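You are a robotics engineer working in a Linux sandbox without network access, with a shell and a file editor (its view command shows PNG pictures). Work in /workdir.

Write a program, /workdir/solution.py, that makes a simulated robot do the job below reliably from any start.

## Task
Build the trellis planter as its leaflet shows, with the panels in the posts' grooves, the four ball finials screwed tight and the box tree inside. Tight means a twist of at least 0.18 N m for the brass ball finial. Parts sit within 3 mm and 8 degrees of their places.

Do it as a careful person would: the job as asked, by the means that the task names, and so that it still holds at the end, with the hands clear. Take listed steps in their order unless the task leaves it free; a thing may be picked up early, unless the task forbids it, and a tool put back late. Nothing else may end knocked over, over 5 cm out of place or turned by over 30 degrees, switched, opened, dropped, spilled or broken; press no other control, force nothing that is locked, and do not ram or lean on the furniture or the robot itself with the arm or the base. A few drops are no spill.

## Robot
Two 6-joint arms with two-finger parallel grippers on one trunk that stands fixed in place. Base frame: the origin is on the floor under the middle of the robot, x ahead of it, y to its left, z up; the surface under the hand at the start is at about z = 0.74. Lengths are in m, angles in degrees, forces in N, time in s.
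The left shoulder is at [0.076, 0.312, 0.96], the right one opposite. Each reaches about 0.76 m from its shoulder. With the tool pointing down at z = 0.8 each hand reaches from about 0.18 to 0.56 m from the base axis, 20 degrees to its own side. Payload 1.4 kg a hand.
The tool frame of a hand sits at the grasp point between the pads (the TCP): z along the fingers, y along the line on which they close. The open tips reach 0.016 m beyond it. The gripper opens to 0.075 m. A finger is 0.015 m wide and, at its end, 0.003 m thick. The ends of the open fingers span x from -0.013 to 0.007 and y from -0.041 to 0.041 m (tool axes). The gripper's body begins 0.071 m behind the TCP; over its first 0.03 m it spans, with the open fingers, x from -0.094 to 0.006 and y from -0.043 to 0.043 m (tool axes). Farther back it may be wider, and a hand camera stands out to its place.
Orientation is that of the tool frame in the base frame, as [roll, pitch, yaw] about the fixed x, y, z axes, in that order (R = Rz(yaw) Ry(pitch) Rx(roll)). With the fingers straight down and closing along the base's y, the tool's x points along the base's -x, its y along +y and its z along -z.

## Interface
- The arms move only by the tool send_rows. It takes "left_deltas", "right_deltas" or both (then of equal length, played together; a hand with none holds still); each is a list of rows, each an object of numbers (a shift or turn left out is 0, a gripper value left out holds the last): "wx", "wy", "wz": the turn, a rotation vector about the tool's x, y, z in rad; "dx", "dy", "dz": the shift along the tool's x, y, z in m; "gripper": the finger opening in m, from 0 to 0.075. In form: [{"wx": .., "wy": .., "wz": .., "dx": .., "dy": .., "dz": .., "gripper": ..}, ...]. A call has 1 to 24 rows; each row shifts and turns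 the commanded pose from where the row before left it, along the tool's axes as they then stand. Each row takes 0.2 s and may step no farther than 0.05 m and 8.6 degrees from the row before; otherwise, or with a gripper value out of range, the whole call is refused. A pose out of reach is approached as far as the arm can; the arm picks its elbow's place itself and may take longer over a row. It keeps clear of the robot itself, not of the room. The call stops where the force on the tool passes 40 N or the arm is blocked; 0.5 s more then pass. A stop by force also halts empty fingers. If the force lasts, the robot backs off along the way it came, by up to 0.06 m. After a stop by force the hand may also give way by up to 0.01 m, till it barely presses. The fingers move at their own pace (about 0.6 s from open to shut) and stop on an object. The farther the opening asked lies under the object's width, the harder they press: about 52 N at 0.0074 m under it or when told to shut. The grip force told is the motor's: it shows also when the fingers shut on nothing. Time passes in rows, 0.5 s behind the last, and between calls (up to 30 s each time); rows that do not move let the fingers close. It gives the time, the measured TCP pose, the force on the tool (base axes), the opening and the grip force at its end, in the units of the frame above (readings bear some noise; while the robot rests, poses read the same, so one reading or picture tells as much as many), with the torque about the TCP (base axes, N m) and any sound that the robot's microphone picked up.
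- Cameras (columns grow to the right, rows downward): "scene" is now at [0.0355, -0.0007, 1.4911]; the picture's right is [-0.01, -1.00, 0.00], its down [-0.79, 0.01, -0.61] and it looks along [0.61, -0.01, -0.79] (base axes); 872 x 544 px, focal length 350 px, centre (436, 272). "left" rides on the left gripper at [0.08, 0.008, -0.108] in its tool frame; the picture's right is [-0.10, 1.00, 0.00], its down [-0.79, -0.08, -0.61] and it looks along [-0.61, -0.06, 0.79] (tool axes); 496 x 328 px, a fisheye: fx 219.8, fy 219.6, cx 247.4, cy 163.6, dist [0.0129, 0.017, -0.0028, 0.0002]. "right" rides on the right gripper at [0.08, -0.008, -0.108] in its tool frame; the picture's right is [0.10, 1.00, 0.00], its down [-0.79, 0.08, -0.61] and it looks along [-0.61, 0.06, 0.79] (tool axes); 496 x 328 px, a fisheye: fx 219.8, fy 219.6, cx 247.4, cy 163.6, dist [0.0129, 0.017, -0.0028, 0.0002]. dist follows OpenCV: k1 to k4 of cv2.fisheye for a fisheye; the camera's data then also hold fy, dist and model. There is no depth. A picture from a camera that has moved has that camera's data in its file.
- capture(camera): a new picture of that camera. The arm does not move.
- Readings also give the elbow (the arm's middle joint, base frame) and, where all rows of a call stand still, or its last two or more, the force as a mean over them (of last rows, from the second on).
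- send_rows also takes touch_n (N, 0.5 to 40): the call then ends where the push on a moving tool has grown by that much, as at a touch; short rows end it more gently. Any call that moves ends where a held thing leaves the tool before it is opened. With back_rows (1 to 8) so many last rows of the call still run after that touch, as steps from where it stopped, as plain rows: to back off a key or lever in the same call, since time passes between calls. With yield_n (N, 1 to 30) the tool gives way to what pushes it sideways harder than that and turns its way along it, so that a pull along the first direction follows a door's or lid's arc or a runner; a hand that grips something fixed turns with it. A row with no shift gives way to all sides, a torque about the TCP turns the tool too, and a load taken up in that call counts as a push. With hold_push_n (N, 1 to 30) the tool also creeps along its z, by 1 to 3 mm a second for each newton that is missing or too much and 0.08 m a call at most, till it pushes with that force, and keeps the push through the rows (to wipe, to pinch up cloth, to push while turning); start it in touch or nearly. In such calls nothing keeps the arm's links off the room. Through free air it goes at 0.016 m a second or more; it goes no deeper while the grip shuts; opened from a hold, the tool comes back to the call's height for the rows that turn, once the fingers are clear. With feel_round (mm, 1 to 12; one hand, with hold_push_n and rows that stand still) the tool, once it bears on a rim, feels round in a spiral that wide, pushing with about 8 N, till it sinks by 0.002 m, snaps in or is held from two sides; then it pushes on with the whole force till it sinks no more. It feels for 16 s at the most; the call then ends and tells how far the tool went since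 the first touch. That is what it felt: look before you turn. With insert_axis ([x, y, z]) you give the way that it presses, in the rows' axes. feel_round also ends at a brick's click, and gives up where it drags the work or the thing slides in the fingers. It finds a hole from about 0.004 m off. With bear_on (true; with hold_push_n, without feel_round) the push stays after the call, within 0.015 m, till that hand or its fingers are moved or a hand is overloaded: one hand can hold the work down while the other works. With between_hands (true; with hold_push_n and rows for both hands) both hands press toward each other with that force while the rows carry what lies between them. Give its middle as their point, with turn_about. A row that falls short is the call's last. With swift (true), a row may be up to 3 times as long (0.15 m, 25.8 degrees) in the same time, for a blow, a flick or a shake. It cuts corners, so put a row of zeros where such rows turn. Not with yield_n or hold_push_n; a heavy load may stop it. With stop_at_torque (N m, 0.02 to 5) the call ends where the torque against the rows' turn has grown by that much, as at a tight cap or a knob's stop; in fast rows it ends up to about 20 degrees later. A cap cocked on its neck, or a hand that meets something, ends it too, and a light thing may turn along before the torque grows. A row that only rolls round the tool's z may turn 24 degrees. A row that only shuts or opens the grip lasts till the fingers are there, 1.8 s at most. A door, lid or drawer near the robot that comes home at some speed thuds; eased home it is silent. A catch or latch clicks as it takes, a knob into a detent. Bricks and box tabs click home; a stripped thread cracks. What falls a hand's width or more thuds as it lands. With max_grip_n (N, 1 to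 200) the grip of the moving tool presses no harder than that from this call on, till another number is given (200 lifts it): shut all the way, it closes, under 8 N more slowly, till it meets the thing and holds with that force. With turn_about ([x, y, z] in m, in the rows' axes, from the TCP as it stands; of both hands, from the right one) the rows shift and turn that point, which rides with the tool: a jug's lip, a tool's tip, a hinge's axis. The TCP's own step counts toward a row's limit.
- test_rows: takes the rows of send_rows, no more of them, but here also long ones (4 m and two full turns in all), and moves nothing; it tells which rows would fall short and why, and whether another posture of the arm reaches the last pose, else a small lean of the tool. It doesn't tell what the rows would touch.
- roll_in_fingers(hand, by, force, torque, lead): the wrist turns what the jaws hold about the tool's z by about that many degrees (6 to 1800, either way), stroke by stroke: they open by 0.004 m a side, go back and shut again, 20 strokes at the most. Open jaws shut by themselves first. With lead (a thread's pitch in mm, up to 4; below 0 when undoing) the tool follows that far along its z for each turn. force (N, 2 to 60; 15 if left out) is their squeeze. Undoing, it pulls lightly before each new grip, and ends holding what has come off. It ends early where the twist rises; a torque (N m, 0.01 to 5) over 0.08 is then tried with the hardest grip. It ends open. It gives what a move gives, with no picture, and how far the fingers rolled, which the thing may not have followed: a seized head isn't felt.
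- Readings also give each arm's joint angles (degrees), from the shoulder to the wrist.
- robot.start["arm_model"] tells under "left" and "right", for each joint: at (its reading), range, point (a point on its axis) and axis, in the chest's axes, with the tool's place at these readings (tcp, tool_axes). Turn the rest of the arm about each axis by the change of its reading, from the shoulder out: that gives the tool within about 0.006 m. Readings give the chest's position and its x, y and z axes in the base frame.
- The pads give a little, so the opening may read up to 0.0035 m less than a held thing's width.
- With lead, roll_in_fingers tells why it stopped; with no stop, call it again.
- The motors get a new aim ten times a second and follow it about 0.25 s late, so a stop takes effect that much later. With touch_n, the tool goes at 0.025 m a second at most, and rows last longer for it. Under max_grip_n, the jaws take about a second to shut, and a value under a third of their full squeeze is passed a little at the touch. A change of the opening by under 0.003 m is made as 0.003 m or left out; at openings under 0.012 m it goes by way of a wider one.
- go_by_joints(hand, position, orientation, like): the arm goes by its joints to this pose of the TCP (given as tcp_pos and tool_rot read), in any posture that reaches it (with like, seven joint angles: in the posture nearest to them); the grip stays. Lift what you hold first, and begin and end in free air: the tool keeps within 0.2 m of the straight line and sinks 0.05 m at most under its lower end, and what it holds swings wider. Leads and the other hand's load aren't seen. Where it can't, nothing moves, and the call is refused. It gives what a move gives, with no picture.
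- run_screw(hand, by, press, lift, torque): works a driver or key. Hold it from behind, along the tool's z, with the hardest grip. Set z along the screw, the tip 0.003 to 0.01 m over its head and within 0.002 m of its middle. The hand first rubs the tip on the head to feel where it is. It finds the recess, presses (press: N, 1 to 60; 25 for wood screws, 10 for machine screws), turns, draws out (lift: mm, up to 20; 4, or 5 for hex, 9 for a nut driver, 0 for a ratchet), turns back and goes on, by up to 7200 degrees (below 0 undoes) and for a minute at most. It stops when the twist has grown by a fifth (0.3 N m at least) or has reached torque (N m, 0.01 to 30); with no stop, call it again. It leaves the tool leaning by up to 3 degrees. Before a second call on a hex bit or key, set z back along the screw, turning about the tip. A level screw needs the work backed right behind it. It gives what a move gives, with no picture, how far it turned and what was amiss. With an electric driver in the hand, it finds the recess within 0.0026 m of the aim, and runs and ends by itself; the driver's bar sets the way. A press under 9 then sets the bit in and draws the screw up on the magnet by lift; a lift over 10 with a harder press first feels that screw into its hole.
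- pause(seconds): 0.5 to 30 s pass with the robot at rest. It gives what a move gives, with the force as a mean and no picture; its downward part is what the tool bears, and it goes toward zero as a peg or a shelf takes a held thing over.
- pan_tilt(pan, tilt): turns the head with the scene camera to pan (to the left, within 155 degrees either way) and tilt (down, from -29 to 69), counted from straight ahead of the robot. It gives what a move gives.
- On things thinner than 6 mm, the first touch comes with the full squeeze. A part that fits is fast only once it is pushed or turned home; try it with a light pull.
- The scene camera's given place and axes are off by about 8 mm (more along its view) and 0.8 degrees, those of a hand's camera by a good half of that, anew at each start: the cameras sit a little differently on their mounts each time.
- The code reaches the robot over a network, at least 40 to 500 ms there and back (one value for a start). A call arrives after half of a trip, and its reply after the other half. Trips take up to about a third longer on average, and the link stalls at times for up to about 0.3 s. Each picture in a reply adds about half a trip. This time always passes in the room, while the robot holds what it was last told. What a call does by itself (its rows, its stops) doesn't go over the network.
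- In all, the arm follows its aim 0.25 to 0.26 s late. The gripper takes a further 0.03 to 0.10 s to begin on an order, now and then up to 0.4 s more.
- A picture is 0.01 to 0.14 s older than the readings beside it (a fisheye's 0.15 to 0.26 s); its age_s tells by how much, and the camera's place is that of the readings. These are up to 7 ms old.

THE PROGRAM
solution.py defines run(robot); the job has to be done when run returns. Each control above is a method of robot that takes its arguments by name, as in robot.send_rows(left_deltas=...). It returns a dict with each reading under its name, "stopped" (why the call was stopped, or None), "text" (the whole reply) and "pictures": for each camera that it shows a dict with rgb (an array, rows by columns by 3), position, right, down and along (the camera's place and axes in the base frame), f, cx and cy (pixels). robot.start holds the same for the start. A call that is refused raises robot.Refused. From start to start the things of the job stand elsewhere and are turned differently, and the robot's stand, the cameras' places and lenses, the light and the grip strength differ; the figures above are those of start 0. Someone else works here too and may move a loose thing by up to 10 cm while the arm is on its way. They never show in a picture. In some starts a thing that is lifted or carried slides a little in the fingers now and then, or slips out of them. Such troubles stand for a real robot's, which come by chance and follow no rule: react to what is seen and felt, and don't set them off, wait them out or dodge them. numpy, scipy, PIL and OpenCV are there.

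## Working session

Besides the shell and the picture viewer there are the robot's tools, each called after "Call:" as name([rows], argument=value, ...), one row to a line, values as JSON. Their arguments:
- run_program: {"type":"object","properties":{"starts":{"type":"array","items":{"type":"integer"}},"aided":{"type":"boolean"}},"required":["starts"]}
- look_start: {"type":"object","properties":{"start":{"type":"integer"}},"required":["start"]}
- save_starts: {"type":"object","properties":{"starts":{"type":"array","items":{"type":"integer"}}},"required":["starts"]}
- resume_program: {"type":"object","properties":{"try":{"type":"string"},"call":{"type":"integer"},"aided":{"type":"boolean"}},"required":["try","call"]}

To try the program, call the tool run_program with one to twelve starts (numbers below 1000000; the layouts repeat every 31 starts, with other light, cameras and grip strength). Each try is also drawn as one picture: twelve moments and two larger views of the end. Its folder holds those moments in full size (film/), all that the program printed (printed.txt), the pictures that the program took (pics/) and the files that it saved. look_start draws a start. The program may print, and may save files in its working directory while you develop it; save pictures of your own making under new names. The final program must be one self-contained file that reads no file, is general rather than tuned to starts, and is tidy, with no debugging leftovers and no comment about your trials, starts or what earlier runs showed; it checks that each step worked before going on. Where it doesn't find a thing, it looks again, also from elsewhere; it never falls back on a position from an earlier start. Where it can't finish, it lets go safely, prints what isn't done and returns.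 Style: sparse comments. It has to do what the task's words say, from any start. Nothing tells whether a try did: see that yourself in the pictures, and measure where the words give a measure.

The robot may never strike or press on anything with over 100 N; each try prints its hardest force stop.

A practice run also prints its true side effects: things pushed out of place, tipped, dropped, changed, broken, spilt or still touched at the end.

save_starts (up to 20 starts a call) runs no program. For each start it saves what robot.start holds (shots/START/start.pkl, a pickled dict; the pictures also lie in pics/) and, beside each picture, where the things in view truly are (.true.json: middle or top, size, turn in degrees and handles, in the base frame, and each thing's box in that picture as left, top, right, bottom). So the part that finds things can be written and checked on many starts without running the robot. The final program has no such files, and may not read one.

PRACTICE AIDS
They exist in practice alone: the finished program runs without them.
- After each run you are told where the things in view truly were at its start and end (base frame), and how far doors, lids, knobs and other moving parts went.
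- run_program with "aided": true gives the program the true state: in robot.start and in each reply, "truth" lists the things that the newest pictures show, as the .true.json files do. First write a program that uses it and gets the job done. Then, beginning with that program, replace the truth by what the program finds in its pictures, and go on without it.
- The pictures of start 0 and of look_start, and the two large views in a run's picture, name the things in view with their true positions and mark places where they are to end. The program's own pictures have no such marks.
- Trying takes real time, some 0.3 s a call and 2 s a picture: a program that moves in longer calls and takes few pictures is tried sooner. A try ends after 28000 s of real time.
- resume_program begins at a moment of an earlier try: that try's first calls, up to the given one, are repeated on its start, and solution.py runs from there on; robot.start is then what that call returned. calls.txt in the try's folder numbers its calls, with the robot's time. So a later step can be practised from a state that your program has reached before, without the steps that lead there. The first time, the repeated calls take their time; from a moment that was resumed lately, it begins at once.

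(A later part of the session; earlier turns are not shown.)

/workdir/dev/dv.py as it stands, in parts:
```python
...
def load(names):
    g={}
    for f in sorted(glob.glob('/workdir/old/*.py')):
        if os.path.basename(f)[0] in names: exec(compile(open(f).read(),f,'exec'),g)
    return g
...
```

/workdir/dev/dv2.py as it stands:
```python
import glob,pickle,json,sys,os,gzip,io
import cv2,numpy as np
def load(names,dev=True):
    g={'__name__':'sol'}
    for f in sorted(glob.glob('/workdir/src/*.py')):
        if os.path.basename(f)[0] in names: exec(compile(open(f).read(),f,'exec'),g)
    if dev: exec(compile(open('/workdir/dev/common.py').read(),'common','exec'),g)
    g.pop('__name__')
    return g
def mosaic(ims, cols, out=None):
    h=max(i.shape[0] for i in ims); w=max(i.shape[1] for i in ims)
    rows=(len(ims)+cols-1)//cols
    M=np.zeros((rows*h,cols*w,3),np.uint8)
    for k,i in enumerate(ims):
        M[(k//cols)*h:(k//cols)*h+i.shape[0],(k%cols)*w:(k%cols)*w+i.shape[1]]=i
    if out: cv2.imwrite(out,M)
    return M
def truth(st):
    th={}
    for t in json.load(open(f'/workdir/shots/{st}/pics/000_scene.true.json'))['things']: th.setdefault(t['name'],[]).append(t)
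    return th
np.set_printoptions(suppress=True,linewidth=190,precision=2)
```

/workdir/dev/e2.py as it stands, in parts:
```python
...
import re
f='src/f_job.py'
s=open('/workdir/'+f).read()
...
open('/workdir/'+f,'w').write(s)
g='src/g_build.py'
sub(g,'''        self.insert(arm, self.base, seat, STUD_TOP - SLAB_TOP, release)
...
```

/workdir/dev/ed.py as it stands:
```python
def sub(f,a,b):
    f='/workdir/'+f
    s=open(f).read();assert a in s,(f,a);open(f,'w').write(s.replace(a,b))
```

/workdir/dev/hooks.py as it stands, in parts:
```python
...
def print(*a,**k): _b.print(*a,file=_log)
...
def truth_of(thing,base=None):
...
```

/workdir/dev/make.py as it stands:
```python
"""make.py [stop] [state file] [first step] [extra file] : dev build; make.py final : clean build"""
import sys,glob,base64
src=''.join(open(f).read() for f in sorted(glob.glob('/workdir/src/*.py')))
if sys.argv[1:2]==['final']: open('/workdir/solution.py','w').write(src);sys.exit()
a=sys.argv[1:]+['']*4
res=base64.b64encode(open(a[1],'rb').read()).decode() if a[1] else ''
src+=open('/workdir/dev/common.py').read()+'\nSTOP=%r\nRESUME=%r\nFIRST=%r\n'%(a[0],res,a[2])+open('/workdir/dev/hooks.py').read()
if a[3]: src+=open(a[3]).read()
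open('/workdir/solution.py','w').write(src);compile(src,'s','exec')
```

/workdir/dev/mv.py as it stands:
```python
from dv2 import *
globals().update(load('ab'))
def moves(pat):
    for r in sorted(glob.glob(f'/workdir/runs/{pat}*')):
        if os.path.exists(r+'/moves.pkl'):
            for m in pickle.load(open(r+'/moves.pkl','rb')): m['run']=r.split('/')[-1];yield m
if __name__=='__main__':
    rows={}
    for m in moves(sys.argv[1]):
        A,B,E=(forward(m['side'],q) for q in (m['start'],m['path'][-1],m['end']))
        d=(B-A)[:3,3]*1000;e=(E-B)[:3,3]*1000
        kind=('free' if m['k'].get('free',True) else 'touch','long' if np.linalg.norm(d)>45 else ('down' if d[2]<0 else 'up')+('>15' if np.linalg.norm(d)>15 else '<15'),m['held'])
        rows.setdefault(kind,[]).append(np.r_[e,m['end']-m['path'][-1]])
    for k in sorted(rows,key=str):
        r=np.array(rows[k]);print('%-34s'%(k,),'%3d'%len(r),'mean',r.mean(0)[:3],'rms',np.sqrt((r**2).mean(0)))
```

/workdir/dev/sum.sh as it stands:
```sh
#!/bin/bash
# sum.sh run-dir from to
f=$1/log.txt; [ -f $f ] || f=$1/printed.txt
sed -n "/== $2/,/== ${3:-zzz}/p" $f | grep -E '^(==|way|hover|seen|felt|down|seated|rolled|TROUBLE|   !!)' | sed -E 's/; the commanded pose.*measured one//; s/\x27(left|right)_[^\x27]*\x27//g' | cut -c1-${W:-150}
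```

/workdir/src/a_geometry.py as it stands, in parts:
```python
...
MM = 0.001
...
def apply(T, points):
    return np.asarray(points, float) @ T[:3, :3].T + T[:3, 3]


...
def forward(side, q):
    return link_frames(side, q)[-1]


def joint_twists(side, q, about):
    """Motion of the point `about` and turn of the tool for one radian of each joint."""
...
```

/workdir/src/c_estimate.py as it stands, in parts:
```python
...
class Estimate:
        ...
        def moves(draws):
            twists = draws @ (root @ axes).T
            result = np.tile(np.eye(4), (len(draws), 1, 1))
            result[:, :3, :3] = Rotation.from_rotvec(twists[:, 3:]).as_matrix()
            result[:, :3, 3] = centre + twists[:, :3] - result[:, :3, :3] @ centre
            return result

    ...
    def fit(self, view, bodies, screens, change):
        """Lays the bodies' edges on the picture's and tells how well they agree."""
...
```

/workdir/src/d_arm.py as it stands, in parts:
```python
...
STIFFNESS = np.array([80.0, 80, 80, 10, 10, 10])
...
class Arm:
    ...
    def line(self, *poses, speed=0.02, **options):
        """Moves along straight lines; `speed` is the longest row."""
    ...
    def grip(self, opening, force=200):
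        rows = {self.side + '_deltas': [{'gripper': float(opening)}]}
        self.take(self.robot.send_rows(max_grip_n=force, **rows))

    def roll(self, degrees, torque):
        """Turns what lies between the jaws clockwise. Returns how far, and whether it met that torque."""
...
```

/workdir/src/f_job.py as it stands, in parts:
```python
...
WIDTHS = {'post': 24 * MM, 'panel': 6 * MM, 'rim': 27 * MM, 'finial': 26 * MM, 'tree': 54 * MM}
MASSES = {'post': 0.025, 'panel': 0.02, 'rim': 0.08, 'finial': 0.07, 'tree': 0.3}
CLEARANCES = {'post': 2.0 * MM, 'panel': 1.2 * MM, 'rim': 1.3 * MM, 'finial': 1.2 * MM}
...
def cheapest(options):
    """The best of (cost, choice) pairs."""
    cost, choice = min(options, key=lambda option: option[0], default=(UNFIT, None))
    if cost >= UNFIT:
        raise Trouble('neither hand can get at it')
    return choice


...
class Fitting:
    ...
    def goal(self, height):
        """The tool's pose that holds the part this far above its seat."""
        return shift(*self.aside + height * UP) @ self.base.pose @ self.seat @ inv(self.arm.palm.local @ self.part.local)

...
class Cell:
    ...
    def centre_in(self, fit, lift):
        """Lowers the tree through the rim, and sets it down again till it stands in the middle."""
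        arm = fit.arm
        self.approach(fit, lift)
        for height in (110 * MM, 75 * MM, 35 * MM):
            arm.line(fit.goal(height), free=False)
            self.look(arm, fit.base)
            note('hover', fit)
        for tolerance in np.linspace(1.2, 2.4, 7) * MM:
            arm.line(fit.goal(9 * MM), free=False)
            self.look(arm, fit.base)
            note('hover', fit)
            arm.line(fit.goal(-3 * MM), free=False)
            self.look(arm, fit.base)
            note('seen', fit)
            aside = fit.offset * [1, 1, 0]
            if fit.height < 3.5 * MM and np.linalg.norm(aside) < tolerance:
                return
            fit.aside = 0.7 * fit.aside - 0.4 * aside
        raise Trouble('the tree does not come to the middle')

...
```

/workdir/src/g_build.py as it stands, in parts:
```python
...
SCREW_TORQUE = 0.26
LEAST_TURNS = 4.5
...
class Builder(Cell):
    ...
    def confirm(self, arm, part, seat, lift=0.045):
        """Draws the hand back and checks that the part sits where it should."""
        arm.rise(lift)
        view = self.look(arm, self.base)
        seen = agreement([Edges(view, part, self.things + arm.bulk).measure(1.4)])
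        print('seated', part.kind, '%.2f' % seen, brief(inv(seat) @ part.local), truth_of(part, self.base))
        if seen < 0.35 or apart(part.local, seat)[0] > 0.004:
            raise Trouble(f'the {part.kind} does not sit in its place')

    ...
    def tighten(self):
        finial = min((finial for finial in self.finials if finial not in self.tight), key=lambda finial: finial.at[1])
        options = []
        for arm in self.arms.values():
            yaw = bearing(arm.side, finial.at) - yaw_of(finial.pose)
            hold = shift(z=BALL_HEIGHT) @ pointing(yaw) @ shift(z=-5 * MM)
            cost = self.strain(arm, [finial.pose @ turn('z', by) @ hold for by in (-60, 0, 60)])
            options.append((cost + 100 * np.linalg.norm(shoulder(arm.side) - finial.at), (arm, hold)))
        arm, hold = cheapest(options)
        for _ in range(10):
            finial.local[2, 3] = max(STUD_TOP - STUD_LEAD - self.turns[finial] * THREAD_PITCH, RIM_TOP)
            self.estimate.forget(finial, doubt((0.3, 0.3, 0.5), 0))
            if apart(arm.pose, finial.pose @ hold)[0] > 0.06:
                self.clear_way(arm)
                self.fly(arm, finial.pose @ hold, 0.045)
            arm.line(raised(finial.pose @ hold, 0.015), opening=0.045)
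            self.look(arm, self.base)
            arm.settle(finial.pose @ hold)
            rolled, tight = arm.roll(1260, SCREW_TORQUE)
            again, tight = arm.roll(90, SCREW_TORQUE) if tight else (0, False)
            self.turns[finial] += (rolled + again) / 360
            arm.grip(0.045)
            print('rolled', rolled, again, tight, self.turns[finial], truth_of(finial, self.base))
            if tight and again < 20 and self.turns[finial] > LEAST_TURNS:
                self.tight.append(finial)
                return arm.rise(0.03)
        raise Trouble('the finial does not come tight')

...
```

Call:
resume_program(try="024_start41", call=360, aided=true)

```text
start 41: the program ran to its end; ended at 3696 s after 508 calls; force stops 0; side effects: none; picture: runs/025_start41/film.png
truly, at the start (base frame, m): slate base middle [0.552, 0.035, 0.807], turned -100.0 degrees; grooved corner post middle [0.349, 0.269, 0.791], turned -96.0 degrees; trellis panel middle [0.361, 0.398, 0.792], turned -96.0 degrees; grooved corner post middle [0.407, 0.263, 0.791], turned -6.0 degrees; trellis panel middle [0.419, 0.393, 0.792], turned -96.0 degrees; grooved corner post middle [0.464, 0.258, 0.791], turned 84.0 degrees; trellis panel middle [0.477, 0.387, 0.792], turned -96.0 degrees; grooved corner post middle [0.522, 0.252, 0.791], turned 174.0 degrees; trellis panel middle [0.535, 0.382, 0.792], turned -96.0 degrees; square top rim middle [0.385, -0.176, 0.762], turned -99.0 degrees; potted box tree middle [0.623, -0.171, 0.838], turned -91.0 degrees; brass ball finial middle [0.513, -0.195, 0.756], turned -92.0 degrees; brass ball finial middle [0.537, -0.387, 0.756], turned -118.0 degrees; brass ball finial middle [0.544, -0.271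, 0.756], turned -126.0 degrees; brass ball finial middle [0.441, -0.376, 0.756], turned -103.0 degrees; glass drip pan middle [0.433, 0.555, 0.75], turned -90.0 degrees
truly, at the end (base frame, m): slate base middle [0.334, 0.03, 0.807], turned -83.0 degrees; grooved corner post middle [0.382, 0.092, 0.809], turned -176.0 degrees; trellis panel middle [0.327, 0.086, 0.808], turned -173.0 degrees; grooved corner post middle [0.271, 0.079, 0.809], turned -83.0 degrees; trellis panel middle [0.389, 0.036, 0.808], turned 97.0 degrees; grooved corner post middle [0.285, -0.033, 0.809], turned 7.0 degrees; trellis panel middle [0.278, 0.023, 0.808], turned 97.0 degrees; grooved corner post middle [0.396, -0.019, 0.809], turned 98.0 degrees; trellis panel middle [0.34, -0.025, 0.808], turned -173.0 degrees; square top rim middle [0.333, 0.031, 0.857], turned -83.0 degrees; potted box tree middle [0.335, 0.032, 0.864], turned -53.0 degrees; brass ball finial middle [0.271, 0.079, 0.878], turned -94.0 degrees; brass ball finial middle [0.396, -0.019, 0.878], turned -84.0 degrees; brass ball finial middle [0.383, 0.092, 0.878], turned -72.0 degrees; brass ball finial middle [0.285, -0.033, 0.878], turned -57.0 degrees; glass drip pan middle [0.433, 0.555, 0.75], turned -90.0 degrees
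reached park troubles ['screw 3: the finial does not come tight', 'screw 3: the finial does not come tight'] cpu 133
```

```bash
cd /workdir; W=130 dev/sum.sh runs/025_start41 'finial 1' | grep -v '^hover' | head -150
```

```text
== finial 1 call 360
felt [0. 0.] [-0.1 -0.1  5.5] tilt 0.4 
felt [1. 1.] [1.6 1.7 5.6] tilt 0.1 
felt [-1. -1.] [-0.7  0.1  5.9] tilt 0.1 
felt [-1.  -1.5] [-1.1 -1.6  6. ] tilt 0.2 
felt [1. 0.] [1.4 0.4 6.1] tilt 0.1 
felt [0.  1.5] [-0.1  2.5  5.7] tilt 0.2 
felt [ 0.5 -1.5] [ 1.1 -1.1  2.3] tilt 0.1 
seen [ 0.5 -1.5] [ 1.4 -2.3  1.7] tilt 0.1 TRUE [ 56.2 -56.1 127.5] yaw -44 tilt 0
seated finial 0.57 [-0.1 -0.7 0.4 | 0.1 -0.0 -0.0] TRUE [ 56.2 -56.1 127.5] yaw -44 tilt 0
== finial 2 call 395
felt [0. 0.] [ 0.5 -0.7  2.2] tilt 0.5 
seen [0. 0.] [ 1.3 -1.1  1.6] tilt 0.7 TRUE [-56.1 -56.2 127.5] yaw 42 tilt 0
seated finial 0.48 [0.2 -0.4 1.0 | 0.0 0.0 0.0] TRUE [-56.1 -56.2 127.5] yaw 42 tilt 0
== finial 3 call 418
felt [0. 0.] [-0.6 -0.6  4.3] tilt 0.5 
seen [0. 0.] [-0.5  0.4  5.9] tilt 0.5 TRUE [ 53.9  54.4 133.5] yaw 19 tilt 2
felt [1.  0.5] [1.  0.5 5.8] tilt 0.2 
felt [-0.5 -1. ] [-0.2 -0.8  6. ] tilt 0.0 
felt [-1.5 -1. ] [-2.5 -1.4  5.6] tilt 0.4 
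felt [1. 2.] [-0.4  1.1  4.1] tilt 0.6 
seen [1. 2.] [-1.1  2.2  5.7] tilt 0.4 TRUE [ 52.9  53.4 133.5] yaw 19 tilt 2
felt [1.5 1.5] [1.3 1.3 2.6] tilt 0.4 
seen [1.5 1.5] [ 2.  -0.8  0.7] tilt 0.7 TRUE [ 55.1  56.3 127.5] yaw 19 tilt 0
seated finial 0.43 [-0.0 -0.4 0.6 | 0.0 -0.0 0.0] TRUE [ 55.1  56.3 127.5] yaw 19 tilt 0
== finial 4 call 454
felt [0. 0.] [0.6 0.4 1.1] tilt 0.2 
seen [0. 0.] [ 1.8 -0.3  1.3] tilt 0.2 TRUE [-56.3  55.1 127.5] yaw 33 tilt 0
seated finial 0.43 [-0.0 -0.2 0.6 | 0.0 -0.0 -0.0] TRUE [-56.3  55.1 127.5] yaw 33 tilt 0
== screw 1 call 477
   !! 483 roll_in_fingers None ['fingers rolled: 1000.0', 'strokes: 7']
rolled 1000.0 0 False 2.7777777777777777 TRUE [ 56.2 -56.1 125.5] yaw 43 tilt 0
   !! 489 roll_in_fingers None ['fingers rolled: 1000.0', 'strokes: 7']
rolled 1000.0 0 False 5.555555555555555 TRUE [ 56.2 -56.1 122.5] yaw -33 tilt 0
   !! 495 roll_in_fingers the twist at the wrist rose to the torque asked for ['fingers rolled: 217.0', 'strokes: 4', 'stopped: th
   !! 497 roll_in_fingers the twist at the wrist rose to the torque asked for ['fingers rolled: 1.0', 'strokes: 2', 'stopped: the 
rolled 217.0 1.0 True 6.1611111111111105 TRUE [ 56.2 -56.1 121.5] yaw 26 tilt 0
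== screw 2 call 500
   !! 506 roll_in_fingers None ['fingers rolled: 630.0', 'strokes: 6']
rolled 630.0 0 False 1.75 TRUE [ 56.   55.3 126.5] yaw 26 tilt 0
   !! 512 roll_in_fingers None ['fingers rolled: 387.0', 'strokes: 5']
rolled 387.0 0 False 2.825 TRUE [ 56.   55.3 125.5] yaw 9 tilt 0
   !! 520 roll_in_fingers None ['fingers rolled: 271.0', 'strokes: 8']
rolled 271.0 0 False 3.577777777777778 TRUE [ 56.1  56.2 124.5] yaw 24 tilt 0
   !! 526 roll_in_fingers None ['fingers rolled: 198.0', 'strokes: 4']
rolled 198.0 0 False 4.127777777777778 TRUE [ 56.   55.3 123.5] yaw 6 tilt 0
   !! 533 roll_in_fingers None ['fingers rolled: 394.0', 'strokes: 5']
rolled 394.0 0 False 5.222222222222223 TRUE [ 56.   55.3 122.5] yaw -15 tilt 0
   !! 541 roll_in_fingers the grip shut on nothing ['fingers rolled: 289.0', 'strokes: 6', 'stopped: the grip shut on nothing']
rolled 289.0 0 False 6.025000000000001 TRUE [ 56.1  56.2 121.5] yaw 30 tilt 0
   !! 547 roll_in_fingers the twist at the wrist rose to the torque asked for ['fingers rolled: 58.0', 'strokes: 2', 'stopped: the
   !! 549 roll_in_fingers the twist at the wrist rose to the torque asked for ['fingers rolled: 3.0', 'strokes: 2', 'stopped: the 
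rolled 58.0 3.0 True 6.1944444444444455 TRUE [ 56.1  56.2 121.5] yaw -2 tilt 0
== screw 3 call 552
   !! 559 roll_in_fingers None ['fingers rolled: 1000.0', 'strokes: 7']
rolled 1000.0 0 False 2.7777777777777777 TRUE [-55.  -55.3 125.5] yaw -31 tilt 0
   !! 565 roll_in_fingers None ['fingers rolled: 1000.0', 'strokes: 7']
rolled 1000.0 0 False 5.555555555555555 TRUE [-56.  -55.2 122.5] yaw -21 tilt 0
   !! 571 roll_in_fingers the twist at the wrist rose to the torque asked for ['fingers rolled: 224.0', 'strokes: 4', 'stopped: th
   !! 573 roll_in_fingers None ['fingers rolled: 90.0', 'strokes: 3']
rolled 224.0 90.0 False 6.427777777777777 TRUE [-55.1 -56.3 121.5] yaw 2 tilt 0
   !! 579 roll_in_fingers the twist at the wrist rose to the torque asked for ['fingers rolled: 4.0', 'strokes: 2', 'stopped: the 
   !! 581 roll_in_fingers the twist at the wrist rose to the torque asked for ['fingers rolled: 42.0', 'strokes: 2', 'stopped: the
rolled 4.0 42.0 True 6.555555555555555 TRUE [-55.1 -56.3 121.5] yaw 2 tilt 0
   !! 587 roll_in_fingers the twist at the wrist rose to the torque asked for ['fingers rolled: 4.0', 'strokes: 2', 'stopped: the 
   !! 589 roll_in_fingers the twist at the wrist rose to the torque asked for ['fingers rolled: 53.0', 'strokes: 2', 'stopped: the
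rolled 4.0 53.0 True 6.713888888888889 TRUE [-55.1 -56.3 121.5] yaw 2 tilt 0
   !! 595 roll_in_fingers the twist at the wrist rose to the torque asked for ['fingers rolled: 44.0', 'strokes: 2', 'stopped: the
   !! 597 roll_in_fingers the twist at the wrist rose to the torque asked for ['fingers rolled: 53.0', 'strokes: 2', 'stopped: the
rolled 44.0 53.0 True 6.983333333333333 TRUE [-55.1 -56.3 121.5] yaw 1 tilt 0
   !! 603 roll_in_fingers the twist at the wrist rose to the torque asked for ['fingers rolled: 32.0', 'strokes: 2', 'stopped: the
   !! 605 roll_in_fingers the twist at the wrist rose to the torque asked for ['fingers rolled: 46.0', 'strokes: 2', 'stopped: the
rolled 32.0 46.0 True 7.2 TRUE [-56.  -55.3 121.5] yaw 0 tilt 0
   !! 611 roll_in_fingers the twist at the wrist rose to the torque asked for ['fingers rolled: 60.0', 'strokes: 4', 'stopped: the
   !! 613 roll_in_fingers None ['fingers rolled: 90.0', 'strokes: 3']
rolled 60.0 90.0 False 7.616666666666667 TRUE [-56.1 -56.2 121.5] yaw -2 tilt 0
   !! 619 roll_in_fingers the twist at the wrist rose to the torque asked for ['fingers rolled: 12.0', 'strokes: 2', 'stopped: the
   !! 621 roll_in_fingers the twist at the wrist rose to the torque asked for ['fingers rolled: 46.0', 'strokes: 2', 'stopped: the
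rolled 12.0 46.0 True 7.777777777777779 TRUE [-57.1 -56.2 121.5] yaw -3 tilt 0
   !! 627 roll_in_fingers the twist at the wrist rose to the torque asked for ['fingers rolled: 12.0', 'strokes: 2', 'stopped: the
   !! 629 roll_in_fingers the twist at the wrist rose to the torque asked for ['fingers rolled: 61.0', 'strokes: 3', 'stopped: the
rolled 12.0 61.0 True 7.980555555555556 TRUE [-56.1 -56.2 121.5] yaw -2 tilt 0
TROUBLE screw 3 the finial does not come tight call 631
   !! 644 roll_in_fingers the twist at the wrist rose to the torque asked for ['fingers rolled: 68.0', 'strokes: 4', 'stopped: the
   !! 646 roll_in_fingers the twist at the wrist rose to the torque asked for ['fingers rolled: 32.0', 'strokes: 2', 'stopped: the
rolled 68.0 32.0 True 8.258333333333335 TRUE [-56.  -55.3 121.5] yaw -3 tilt 0
   !! 652 roll_in_fingers the twist at the wrist rose to the torque asked for ['fingers rolled: 68.0', 'strokes: 4', 'stopped: the
   !! 654 roll_in_fingers None ['fingers rolled: 90.0', 'strokes: 3']
rolled 68.0 90.0 False 8.697222222222223 TRUE [-56.  -55.3 121.5] yaw -7 tilt 0
   !! 660 roll_in_fingers the twist at the wrist rose to the torque asked for ['fingers rolled: 4.0', 'strokes: 2', 'stopped: the 
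   !! 662 roll_in_fingers None ['fingers rolled: 90.0', 'strokes: 2']
rolled 4.0 90.0 False 8.958333333333334 TRUE [-56.  -55.3 121.5] yaw -7 tilt 0
   !! 668 roll_in_fingers the twist at the wrist rose to the torque asked for ['fingers rolled: 4.0', 'strokes: 2', 'stopped: the 
   !! 670 roll_in_fingers the twist at the wrist rose to the torque asked for ['fingers rolled: 33.0', 'strokes: 2', 'stopped: the
rolled 4.0 33.0 True 9.061111111111112 TRUE [-56.1 -56.3 121.5] yaw -7 tilt 0
   !! 676 roll_in_fingers the twist at the wrist rose to the torque asked for ['fingers rolled: 4.0', 'strokes: 2', 'stopped: the 
   !! 678 roll_in_fingers None ['fingers rolled: 90.0', 'strokes: 2']
rolled 4.0 90.0 False 9.322222222222223 TRUE [-56.2 -56.4 121.5] yaw -7 tilt 0
   !! 684 roll_in_fingers the twist at the wrist rose to the torque asked for ['fingers rolled: 4.0', 'strokes: 2', 'stopped: the 
   !! 686 roll_in_fingers None ['fingers rolled: 90.0', 'strokes: 3']
rolled 4.0 90.0 False 9.583333333333334 TRUE [-56.2 -56.4 121.5] yaw -8 tilt 0
   !! 692 roll_in_fingers the twist at the wrist rose to the torque asked for ['fingers rolled: 4.0', 'strokes: 2', 'stopped: the 
   !! 694 roll_in_fingers the twist at the wrist rose to the torque asked for ['fingers rolled: 30.0', 'strokes: 2', 'stopped: the
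rolled 4.0 30.0 True 9.677777777777779 TRUE [-56.2 -56.4 121.5] yaw -8 tilt 0
   !! 700 roll_in_fingers the twist at the wrist rose to the torque asked for ['fingers rolled: 4.0', 'strokes: 2', 'stopped: the 
   !! 702 roll_in_fingers the twist at the wrist rose to the torque asked for ['fingers rolled: 86.0', 'strokes: 4', 'stopped: the
rolled 4.0 86.0 True 9.927777777777779 TRUE [-55.2 -56.5 121.5] yaw -8 tilt 0
   !! 708 roll_in_fingers the twist at the wrist rose to the torque asked for ['fingers rolled: 4.0', 'strokes: 2', 'stopped: the 
   !! 710 roll_in_fingers None ['fingers rolled: 90.0', 'strokes: 2']
rolled 4.0 90.0 False 10.18888888888889 TRUE [-55.1 -55.5 121.5] yaw -8 tilt 0
   !! 716 roll_in_fingers the twist at the wrist rose to the torque asked for ['fingers rolled: 4.0', 'strokes: 2', 'stopped: the 
   !! 718 roll_in_fingers None ['fingers rolled: 90.0', 'strokes: 4']
rolled 4.0 90.0 False 10.450000000000001 TRUE [-56.2 -55.6 121.5] yaw -9 tilt 0
TROUBLE screw 3 the finial does not come tight call 720
   !! 732 roll_in_fingers the twist at the wrist rose to the torque asked for ['fingers rolled: 69.0', 'strokes: 4', 'stopped: the
   !! 734 roll_in_fingers the twist at the wrist rose to the torque asked for ['fingers rolled: 35.0', 'strokes: 2', 'stopped: the
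rolled 69.0 35.0 True 10.73888888888889 TRUE [-56.2 -55.6 121.5] yaw -9 tilt 0
   !! 740 roll_in_fingers the twist at the wrist rose to the torque asked for ['fingers rolled: 4.0', 'strokes: 2', 'stopped: the 
   !! 742 roll_in_fingers the twist at the wrist rose to the torque asked for ['fingers rolled: 61.0', 'strokes: 2', 'stopped: the
rolled 4.0 61.0 True 10.919444444444446 TRUE [-56.2 -55.6 121.5] yaw -14 tilt 0
   !! 748 roll_in_fingers the twist at the wrist rose to the torque asked for ['fingers rolled: 4.0', 'strokes: 2', 'stopped: the 
   !! 750 roll_in_fingers the twist at the wrist rose to the torque asked for ['fingers rolled: 33.0', 'strokes: 2', 'stopped: the
rolled 4.0 33.0 True 11.022222222222224 TRUE [-56.2 -55.6 121.5] yaw -14 tilt 0
   !! 756 roll_in_fingers the twist at the wrist rose to the torque asked for ['fingers rolled: 4.0', 'strokes: 2', 'stopped: the 
   !! 758 roll_in_fingers the twist at the wrist rose to the torque asked for ['fingers rolled: 74.0', 'strokes: 2', 'stopped: the
rolled 4.0 74.0 True 11.23888888888889 TRUE [-56.2 -55.6 121.5] yaw -13 tilt 0
   !! 764 roll_in_fingers the twist at the wrist rose to the torque asked for ['fingers rolled: 4.0', 'strokes: 2', 'stopped: the 
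   !! 766 roll_in_fingers the twist at the wrist rose to the torque asked for ['fingers rolled: 44.0', 'strokes: 2', 'stopped: the
rolled 4.0 44.0 True 11.372222222222224 TRUE [-55.2 -55.7 121.5] yaw -13 tilt 0
   !! 772 roll_in_fingers the twist at the wrist rose to the torque asked for ['fingers rolled: 4.0', 'strokes: 2', 'stopped: the 
   !! 774 roll_in_fingers None ['fingers rolled: 90.0', 'strokes: 2']
rolled 4.0 90.0 False 11.633333333333335 TRUE [-55.3 -56.7 121.5] yaw -13 tilt 0
   !! 780 roll_in_fingers the twist at the wrist rose to the torque asked for ['fingers rolled: 32.0', 'strokes: 2', 'stopped: the
   !! 782 roll_in_fingers the twist at the wrist rose to the torque asked for ['fingers rolled: 3.0', 'strokes: 2', 'stopped: the 
rolled 32.0 3.0 True 11.730555555555556 TRUE [-55.3 -56.7 121.5] yaw -13 tilt 0
== screw 4 call 785
   !! 791 roll_in_fingers the grip shut on nothing ['fingers rolled: 640.0', 'strokes: 5', 'stopped: the grip shut on nothing']
rolled 640.0 0 False 1.7777777777777777 TRUE [-55.7  55.2 126.5] yaw -27 tilt 0
   !! 798 roll_in_fingers None ['fingers rolled: 811.0', 'strokes: 7']
rolled 811.0 0 False 4.030555555555555 TRUE [-55.7  55.2 123.5] yaw -4 tilt 0
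   !! 805 roll_in_fingers the twist at the wrist rose to the torque asked for ['fingers rolled: 727.0', 'strokes: 7', 'stopped: th
   !! 807 roll_in_fingers the twist at the wrist rose to the torque asked for ['fingers rolled: 4.0', 'strokes: 2', 'stopped: the 
rolled 727.0 4.0 True 6.06111111111111 TRUE [-55.6  56.2 121.5] yaw 11 tilt 0
== tree call 810
seen [0. 0.] [4.4 6.1 7.2] tilt 0.8 TRUE [-5.6  3.7 31.5] yaw 30 tilt 1
seen [-1.8 -2.4] [3.8 6.2 7.7] tilt 1.1 TRUE [-5.7  2.7 31.5] yaw 30 tilt 1
seen [-2.8 -4.2] [1.6 0.4 2. ] tilt 0.4 TRUE [-2.   0.2 26.5] yaw 31 tilt 0
seen [-2.6 -3.1] [2.4 3.3 8.2] tilt 0.1 TRUE [-5.8  1.7 31.5] yaw 30 tilt 1
seen [-2.8 -3.5] [1.7 5.4 7.9] tilt 1.3 TRUE [-6.1 -0.3 31.5] yaw 31 tilt 1
seen [-2.6 -4.6] [-2.7  4.4  7.5] tilt 1.8 TRUE [-5.1 -0.4 31.5] yaw 30 tilt 2
```

```bash
cd /workdir && nproc; ls -l --time-style=full-iso runs/025_start41/ | grep -v look | head -30;  ls -l --time-style=full-iso runs/025_start41/look50[1-3]*; ls -l --time-style=full-iso runs/024_start42/state* | sort -k7 | cut -c24-; grep -n '== tree' -A60 runs/025_start41/log.txt | grep -v look | cut -c1-150 | tail -30; awk 'NR%40==0' runs/025_start41/calls.txt
```

```text
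2
total 61724
-rw-r--r-- 1 agent agent   19473 1970-01-01 00:00:00.000000000 +0000 calls.txt
drwxr-xr-x 2 agent agent    4096 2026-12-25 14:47:22.254453113 +0000 film
-rw-r--r-- 1 agent agent 1620687 1970-01-01 00:00:00.000000000 +0000 film.png
-rw-r--r-- 1 agent agent   37437 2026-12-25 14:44:35.162447006 +0000 log.txt
-rw-r--r-- 1 agent agent  179927 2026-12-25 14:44:35.167772361 +0000 moves.pkl
drwxr-xr-x 2 agent agent   12288 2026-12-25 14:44:27.050495505 +0000 pics
-rw-r--r-- 1 agent agent     117 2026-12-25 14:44:35.162447006 +0000 printed.txt
-rw-r--r-- 1 agent agent  285008 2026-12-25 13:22:07.879015892 +0000 solution.py
-rw-r--r-- 1 agent agent  157132 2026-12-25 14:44:35.158447006 +0000 state_end.bin
-rw-r--r-- 1 agent agent  150930 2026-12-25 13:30:05.542283645 +0000 state_finial1.bin
-rw-r--r-- 1 agent agent  156850 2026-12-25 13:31:47.178287360 +0000 state_finial2.bin
-rw-r--r-- 1 agent agent  162521 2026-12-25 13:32:38.898289250 +0000 state_finial3.bin
-rw-r--r-- 1 agent agent  168374 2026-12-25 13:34:09.642292567 +0000 state_finial4.bin
-rw-r--r-- 1 agent agent  157111 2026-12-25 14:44:28.306446755 +0000 state_park.bin
-rw-r--r-- 1 agent agent  174071 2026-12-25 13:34:59.794294400 +0000 state_screw1.bin
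-rw-r--r-- 1 agent agent  168426 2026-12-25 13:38:59.542303162 +0000 state_screw2.bin
-rw-r--r-- 1 agent agent  162785 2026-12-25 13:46:45.054320176 +0000 state_screw3.bin
-rw-r--r-- 1 agent agent  157227 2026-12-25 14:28:32.866411835 +0000 state_screw4.bin
-rw-r--r-- 1 agent agent  151701 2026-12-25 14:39:38.518436164 +0000 state_tree.bin
-rw-r--r-- 1 agent agent 404696 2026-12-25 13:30:11.446554770 +0000 runs/025_start41/look501.pkl
-rw-r--r-- 1 agent agent 385728 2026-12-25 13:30:14.680400047 +0000 runs/025_start41/look502.pkl
-rw-r--r-- 1 agent agent 383313 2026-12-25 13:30:16.918497313 +0000 runs/025_start41/look503.pkl
t  18790 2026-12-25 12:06:44.126100847 +0000 runs/024_start42/state_prepare.bin
t  72148 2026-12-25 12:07:11.422101845 +0000 runs/024_start42/state_base.bin
t 150134 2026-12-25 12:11:19.650110917 +0000 runs/024_start42/state_post1.bin
t 150163 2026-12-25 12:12:51.326114268 +0000 runs/024_start42/state_post2.bin
t 150219 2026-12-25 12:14:09.354117120 +0000 runs/024_start42/state_post3.bin
t 150347 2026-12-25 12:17:15.818123935 +0000 runs/024_start42/state_post4.bin
t 150461 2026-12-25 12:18:48.778127333 +0000 runs/024_start42/state_panel1.bin
t 150474 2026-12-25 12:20:03.998130082 +0000 runs/024_start42/state_panel2.bin
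t 150678 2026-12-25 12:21:04.718132301 +0000 runs/024_start42/state_panel3.bin
t 150841 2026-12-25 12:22:19.570135037 +0000 runs/024_start42/state_panel4.bin
t 150974 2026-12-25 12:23:24.842137423 +0000 runs/024_start42/state_rim.bin
t 150812 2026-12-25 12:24:23.418139563 +0000 runs/024_start42/state_finial1.bin
t 156678 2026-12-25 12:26:16.670143703 +0000 runs/024_start42/state_finial2.bin
t 162344 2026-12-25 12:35:22.654163658 +0000 runs/024_start42/state_finial3.bin
t 168150 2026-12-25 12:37:24.066168096 +0000 runs/024_start42/state_finial4.bin
t 173846 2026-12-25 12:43:50.266182211 +0000 runs/024_start42/state_screw1.bin
t 173818 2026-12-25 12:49:49.458195339 +0000 runs/024_start42/state_screw2.bin
t 173776 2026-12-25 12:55:04.514206854 +0000 runs/024_start42/state_screw3.bin
t 173852 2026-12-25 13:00:30.914218784 +0000 runs/024_start42/state_screw4.bin
t 173885 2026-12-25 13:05:43.450230207 +0000 runs/024_start42/state_tree.bin
t 179639 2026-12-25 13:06:47.226232538 +0000 runs/024_start42/state_park.bin
t 179681 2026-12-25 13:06:50.310232650 +0000 runs/024_start42/state_end.bin
315:== tree call 810
316-plan 0.0
331-hover [0. 0.] [  1.9   5.4 112. ] tilt 0.6 TRUE [ -6.9   0.9 135.5] yaw 30 tilt 1
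336-hover [0. 0.] [ 2.6  7.  80.7] tilt 1.2 TRUE [ -6.9   0.9 105.5] yaw 30 tilt 1
341-hover [0. 0.] [ 3.3  1.8 34.6] tilt 0.3 TRUE [-2.9  1.4 59.5] yaw 30 tilt 1
346-hover [0. 0.] [ 3.   5.7 12.7] tilt 0.9 TRUE [-5.8  1.7 37.5] yaw 31 tilt 1
351-seen [0. 0.] [4.4 6.1 7.2] tilt 0.8 TRUE [-5.6  3.7 31.5] yaw 30 tilt 1
356-hover [-1.8 -2.4] [ 1.6  3.3 13.6] tilt 1.0 TRUE [-4.   0.5 37.5] yaw 31 tilt 1
361-seen [-1.8 -2.4] [3.8 6.2 7.7] tilt 1.1 TRUE [-5.7  2.7 31.5] yaw 30 tilt 1
366-hover [-2.8 -4.2] [ 0.2  2.5 15.3] tilt 1.1 TRUE [-3.1 -0.6 39.5] yaw 31 tilt 1
371-seen [-2.8 -4.2] [1.6 0.4 2. ] tilt 0.4 TRUE [-2.   0.2 26.5] yaw 31 tilt 0
40 59.7 s send_rows
80 129.8 s send_rows
120 206.5 s send_rows
160 283.8 s send_rows
200 361.7 s send_rows
240 443.5 s send_rows
280 523.3 s send_rows
320 603.2 s send_rows
360 686.5 s capture
400 778.2 s capture
440 862.1 s send_rows
480 943.9 s send_rows
520 1418.4 s roll_in_fingers
560 1815.8 s go_by_joints
600 2116.7 s send_rows
640 2342.3 s send_rows
680 2644.8 s send_rows
720 2917.7 s send_rows
760 3179.3 s send_rows
800 3466.2 s send_rows
840 3635.7 s send_rows
```

```bash
cd /workdir && grep -A200 '== tree' runs/025_start41/log.txt | grep -v look | cut -c1-150 | tail -18; cat dev/t2.py; cd dev; cat > t7.py <<'E'
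from show import *
for run in sys.argv[1:]:
    for m in pickle.load(open(f'/workdir/runs/{run}/moves.pkl','rb')):
        if m['held']=='tree':
            e=m['end']-m['path'][-1];q=m['end']
            c=apply(forward(m['side'],q),[0,0,0])
            d=np.degrees(9.81*.3*joint_twists(m['side'],q,c)[2]/STIFFNESS)
            print(run[-2:],m['n'],'err',e,'way',m['path'][-1]-m['start'],'droop',d[1:4])
E
python t7.py 025_start41 024_start38 024_start42; python show.py 025_start41 $(grep -B1 seated ../runs/025_start41/log.txt | grep -o 'look [0-9]*' | cut -c6- | head -4) -s 2.5 -b 100,0,400,200 -c 2
```

```text
seen [0. 0.] [4.4 6.1 7.2] tilt 0.8 TRUE [-5.6  3.7 31.5] yaw 30 tilt 1
hover [-1.8 -2.4] [ 1.6  3.3 13.6] tilt 1.0 TRUE [-4.   0.5 37.5] yaw 31 tilt 1
seen [-1.8 -2.4] [3.8 6.2 7.7] tilt 1.1 TRUE [-5.7  2.7 31.5] yaw 30 tilt 1
hover [-2.8 -4.2] [ 0.2  2.5 15.3] tilt 1.1 TRUE [-3.1 -0.6 39.5] yaw 31 tilt 1
seen [-2.8 -4.2] [1.6 0.4 2. ] tilt 0.4 TRUE [-2.   0.2 26.5] yaw 31 tilt 0
hover [-2.6 -3.1] [ 0.4  2.3 13.5] tilt 0.9 TRUE [-3.1 -0.6 37.5] yaw 30 tilt 1
seen [-2.6 -3.1] [2.4 3.3 8.2] tilt 0.1 TRUE [-5.8  1.7 31.5] yaw 30 tilt 1
hover [-2.8 -3.5] [-2.2 -0.  12.9] tilt 0.6 TRUE [-2.4 -2.7 36.5] yaw 30 tilt 1
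seen [-2.8 -3.5] [1.7 5.4 7.9] tilt 1.3 TRUE [-6.1 -0.3 31.5] yaw 31 tilt 1
hover [-2.6 -4.6] [-2.7  1.3 14. ] tilt 1.1 TRUE [-2.5 -3.7 37.5] yaw 30 tilt 2
seen [-2.6 -4.6] [-2.7  4.4  7.5] tilt 1.8 TRUE [-5.1 -0.4 31.5] yaw 30 tilt 2
hover [-0.8 -5. ] [-1.1  2.  14.6] tilt 0.9 TRUE [-2.2 -1.7 38.5] yaw 30 tilt 1
seen [-0.8 -5. ] [1.9 0.6 1.8] tilt 0.6 TRUE [-0.9  1.1 26.5] yaw 30 tilt 0
seated tree 0.74 [1.1 -0.8 2.0 | 0.1 0.0 0.0] TRUE [-1.9  1.2 26.5] yaw 30 tilt 0
== park call 866
== end call 868
left errors [ 1.792 -0.009  0.09   0.038  1.194 -1.367] friction [0.596 1.098 0.904 0.643 0.742 0.722] sag [-0.015 -0.082 -0.123 -0.033  0.008  0.07 ]
right errors [-0.232  0.723  0.777  3.117  2.807 -3.944] friction [0.43  1.083 0.935 0.684 0.734 0.596] sag [ 0.044  0.206 -0.425  0.219 -0.064  0.047
from mv import *
a,b=int(sys.argv[2]),int(sys.argv[3])
for m in moves(sys.argv[1]):
    if a<=m['n']<=b:
        A,B,E=(forward(m['side'],q) for q in (m['start'],m['path'][-1],m['end']))
        print(m['n'],m['side'][0],'F' if m['k'].get('free',True) else 't','move',np.round(m['path'][-1]-m['start'],1),'err',np.round(m['end']-m['path'][-1],2),'xyz',np.round((E-B)[:3,3]*1000,1),'sag',m['sag'][2:5],'fr',m['friction'][2:5])
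41 822 err [ 0.03 -0.48  0.51 -1.67  0.   -0.  ] way [-0.   -0.89 -4.03  4.91  0.   -0.  ] droop [-1.14 -0.79 -2.13]
41 824 err [-0.01 -1.23  1.42 -1.86 -0.2  -0.02] way [  0.     4.37 -43.64  39.27   0.     0.  ] droop [-1.1  -0.72 -2.23]
41 825 err [ 0.08  0.11 -1.   -0.25  0.06  0.4 ] way [ 39.04 -35.34  52.01 -13.44   0.28  -0.02] droop [-0.84 -0.77 -2.1 ]
41 826 err [ 0.08 -0.57 -0.18 -0.54  0.06  0.21] way [-0.08 -1.35  7.64 -5.16 -0.06 -0.4 ] droop [-0.83 -0.78 -2.11]
41 828 err [-0.    0.24 -0.73 -0.23 -0.19  0.27] way [ 0.03  0.24  4.99 -4.5   0.36  0.31] droop [-0.84 -0.79 -2.08]
41 830 err [ 0.15 -0.32 -0.32 -0.6  -0.18  0.15] way [ 0.03 -0.83  9.08 -7.76  0.37 -0.08] droop [-0.84 -0.8  -2.11]
41 832 err [ 0.07  0.21 -0.35 -0.24  0.03  0.1 ] way [-0.19  1.09  8.64 -8.54  0.07 -0.23] droop [-0.83 -0.78 -2.06]
41 834 err [ 0.02 -0.04 -0.47 -0.4  -0.11  0.06] way [-0.03  0.84  4.96 -5.61 -0.34 -0.03] droop [-0.83 -0.77 -2.09]
41 836 err [ 0.14 -0.32 -1.21  0.51  0.    0.15] way [-0.27  0.9   2.21 -2.16 -0.28 -0.28] droop [-0.84 -0.77 -2.1 ]
41 838 err [ 0.05 -0.1  -0.27 -1.   -0.09  0.07] way [-0.07 -1.22  0.45  1.67 -0.12 -0.27] droop [-0.83 -0.78 -2.14]
41 840 err [ 0.04 -0.43 -1.1  -0.13 -0.04  0.27] way [-0.04  1.05  2.21 -2.19  0.18  0.09] droop [-0.84 -0.78 -2.17]
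41 842 err [ 0.07 -0.3  -0.26 -1.06 -0.2   0.24] way [-0.11 -1.25  0.43  2.   -0.11 -0.46] droop [-0.83 -0.78 -2.2 ]
41 844 err [ 0.03 -0.11 -0.79 -0.22  0.07 -0.2 ] way [-0.03  1.12  2.56 -2.59  0.28 -0.1 ] droop [-0.83 -0.78 -2.2 ]
41 846 err [-0.01 -0.13 -0.01 -0.87 -0.02  0.36] way [ 0.04 -1.17 -0.61  2.17  0.05  0.39] droop [-0.83 -0.78 -2.23]
41 848 err [ 0.05 -0.44 -1.13 -0.39 -0.02  0.1 ] way [-0.05  1.06  2.29 -2.41 -0.18 -0.64] droop [-0.84 -0.79 -2.3 ]
41 850 err [-0.01 -0.18 -0.47 -0.13 -0.04  0.41] way [ 0.01 -1.74  1.64  0.22  0.14  0.12] droop [-0.83 -0.79 -2.34]
41 852 err [-0.03 -0.46 -1.3   0.5  -0.7   0.03] way [-0.08  1.19  2.3  -3.01 -0.1  -0.61] droop [-0.83 -0.79 -2.37]
41 854 err [-0.06 -0.37 -0.06 -0.73 -0.36  0.57] way [ 0.06 -0.83 -0.19  2.33  0.74  0.1 ] droop [-0.83 -0.8  -2.37]
41 856 err [ 0.05 -0.54 -1.1  -0.16 -0.28  0.26] way [-0.05  1.34  2.22 -2.76  0.27 -0.76] droop [-0.83 -0.8  -2.43]
41 858 err [ 0.14 -0.29 -0.59 -0.11 -0.45  0.27] way [ 0.35 -1.68  1.56 -0.13  1.6  -0.78] droop [-0.83 -0.81 -2.5 ]
41 860 err [ 0.04 -0.14 -0.52 -0.49 -0.28  0.16] way [-0.26  1.31  2.45 -2.97  0.42 -0.27] droop [-0.83 -0.8  -2.51]
38 604 err [ 0.   -0.29 -0.11 -0.66  0.01 -0.05] way [ 0.   -0.15 -5.18  5.33  0.    0.  ] droop [-1.21 -0.79 -2.1 ]
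38 606 err [-0.   -0.43  0.48 -1.22  0.04 -0.06] way [  0.    -5.78 -25.68  31.46   0.     0.  ] droop [-1.09 -0.72 -2.17]
38 607 err [ 0.23 -0.34 -0.51 -0.11 -0.31  0.3 ] way [ 41.14 -34.41  50.9  -14.01  -0.14   0.3 ] droop [-0.84 -0.77 -2.08]
38 608 err [ 0.1  -0.26 -0.63 -0.03  0.12 -0.  ] way [-0.23 -0.86  6.77 -4.94  0.31 -0.3 ] droop [-0.84 -0.78 -2.07]
38 610 err [-0.06 -0.15 -0.23 -0.36  0.06 -0.07] way [  0.08   0.35  22.98 -22.97   0.08   0.48] droop [-0.85 -0.78 -2.06]
38 612 err [ 0.07 -0.17  0.05 -0.38  0.06  0.01] way [-0.01  1.27  3.49 -4.33  0.22  0.48] droop [-0.85 -0.77 -2.04]
38 614 err [ 0.07 -0.2  -0.28  0.2   0.07  0.08] way [-0.07  0.78  1.74 -2.16 -0.17 -0.15] droop [-0.85 -0.76 -2.03]
38 615 err [ 0.07 -0.15 -0.21  0.1  -0.01  0.01] way [-0.07  0.2   0.28 -0.2  -0.07 -0.08] droop [-0.85 -0.76 -2.03]
42 699 err [ 0.    0.3  -0.78 -0.19  0.01 -0.01] way [ 0.   -0.96 -3.93  4.89  0.    0.  ] droop [-1.13 -0.79 -2.07]
42 701 err [ 0.   -1.05  1.97 -1.74  0.03 -0.03] way [  0.     3.32 -41.71  38.39   0.     0.  ] droop [-1.08 -0.72 -2.12]
42 702 err [-0.1  -0.15 -0.98  0.14 -0.1  -0.34] way [ 48.35 -31.93  46.38 -12.87   0.27  -0.1 ] droop [-0.85 -0.77 -2.08]
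42 703 err [-0.05 -0.39 -0.24 -0.36 -0.13 -0.18] way [ 0.1  -1.09  7.57 -5.48  0.1   0.34] droop [-0.85 -0.78 -2.08]
42 705 err [-0.03  0.44 -0.8  -0.15 -0.19  0.2 ] way [  0.06   0.77  22.41 -22.5    0.4    0.59] droop [-0.85 -0.78 -2.04]
42 707 err [-0.01  0.13 -0.14 -0.2  -0.16  0.11] way [-0.25  0.47  4.11 -4.44  0.24  0.12] droop [-0.85 -0.76 -2.03]
42 709 err [-0.12  0.03 -0.24  0.22 -0.32 -0.2 ] way [ 0.22  0.64  1.61 -2.08 -0.24 -0.26] droop [-0.85 -0.76 -2.01]
```

View /workdir/v/a.png

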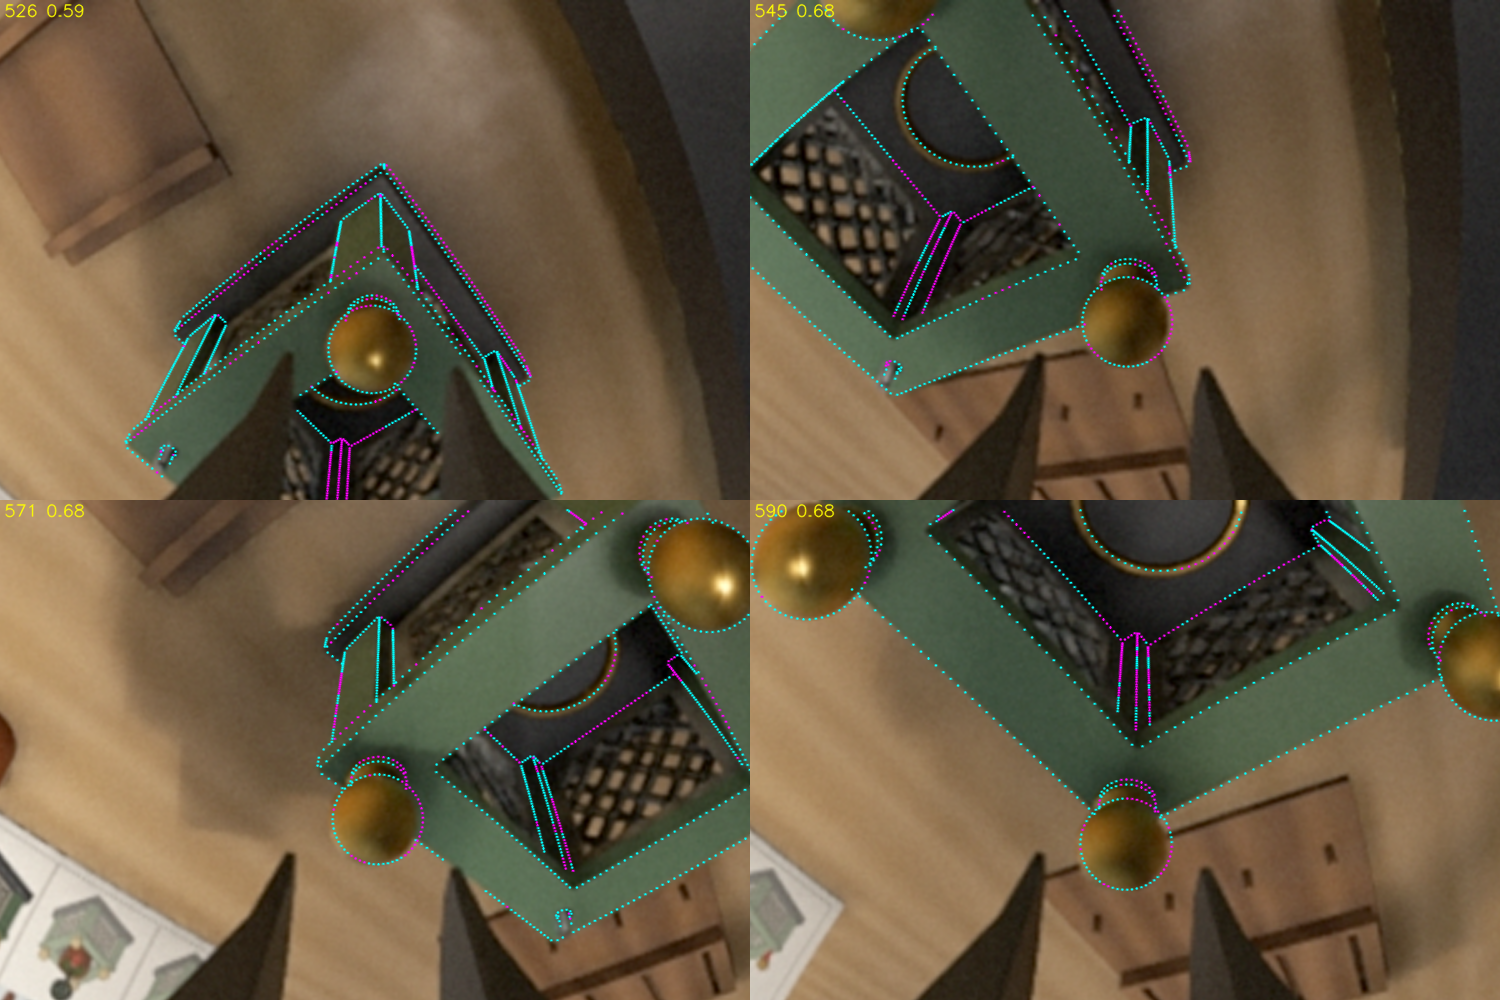

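```bash
cd /workdir && cat > dev/e3.py <<'E'
from ed import sub
f='src/f_job.py';g='src/g_build.py'
sub(f,"'tree': 0.3}","'tree': 0.21}")
sub(f,"""        for height in (110 * MM, 75 * MM, 35 * MM):
            arm.line(fit.goal(height), free=False)""","""        for height in (110 * MM, 75 * MM, 35 * MM):
            arm.line(fit.goal(height))""")
sub(f,"np.linspace(1.2, 2.4, 7) * MM:","np.linspace(1.3, 2.5, 12) * MM:")
sub(f,"fit.aside = 0.7 * fit.aside - 0.4 * aside","fit.aside = np.clip(fit.aside - 0.4 * aside, -6 * MM, 6 * MM)")
sub(g,"""            again, tight = arm.roll(90, SCREW_TORQUE) if tight else (0, False)
            self.turns[finial] += (rolled + again) / 360
            arm.grip(0.045)
            print('rolled', rolled, again, tight, self.turns[finial], truth_of(finial, self.base))
            if tight and again < 20 and self.turns[finial] > LEAST_TURNS:
""","""            self.turns[finial] += rolled / 360
            stops += tight and self.turns[finial] > LEAST_TURNS
            arm.grip(0.045)
            print('rolled', rolled, tight, self.turns[finial], truth_of(finial, self.base))
            if stops == 2:
""")
sub(g,"""        arm, hold = cheapest(options)
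        for _ in range(10):""","""        (arm, hold), stops = cheapest(options), 0
        for _ in range(12):""")
sub(g,"seen < 0.35","seen < 0.3")
E
cd dev && python e3.py && cd .. && python dev/make.py && rm -rf runs/01* runs/020* runs/021* runs/022* && df -h . | tail -1
```

```text
/dev/vda        252G  4.6G   77G   6% /
```

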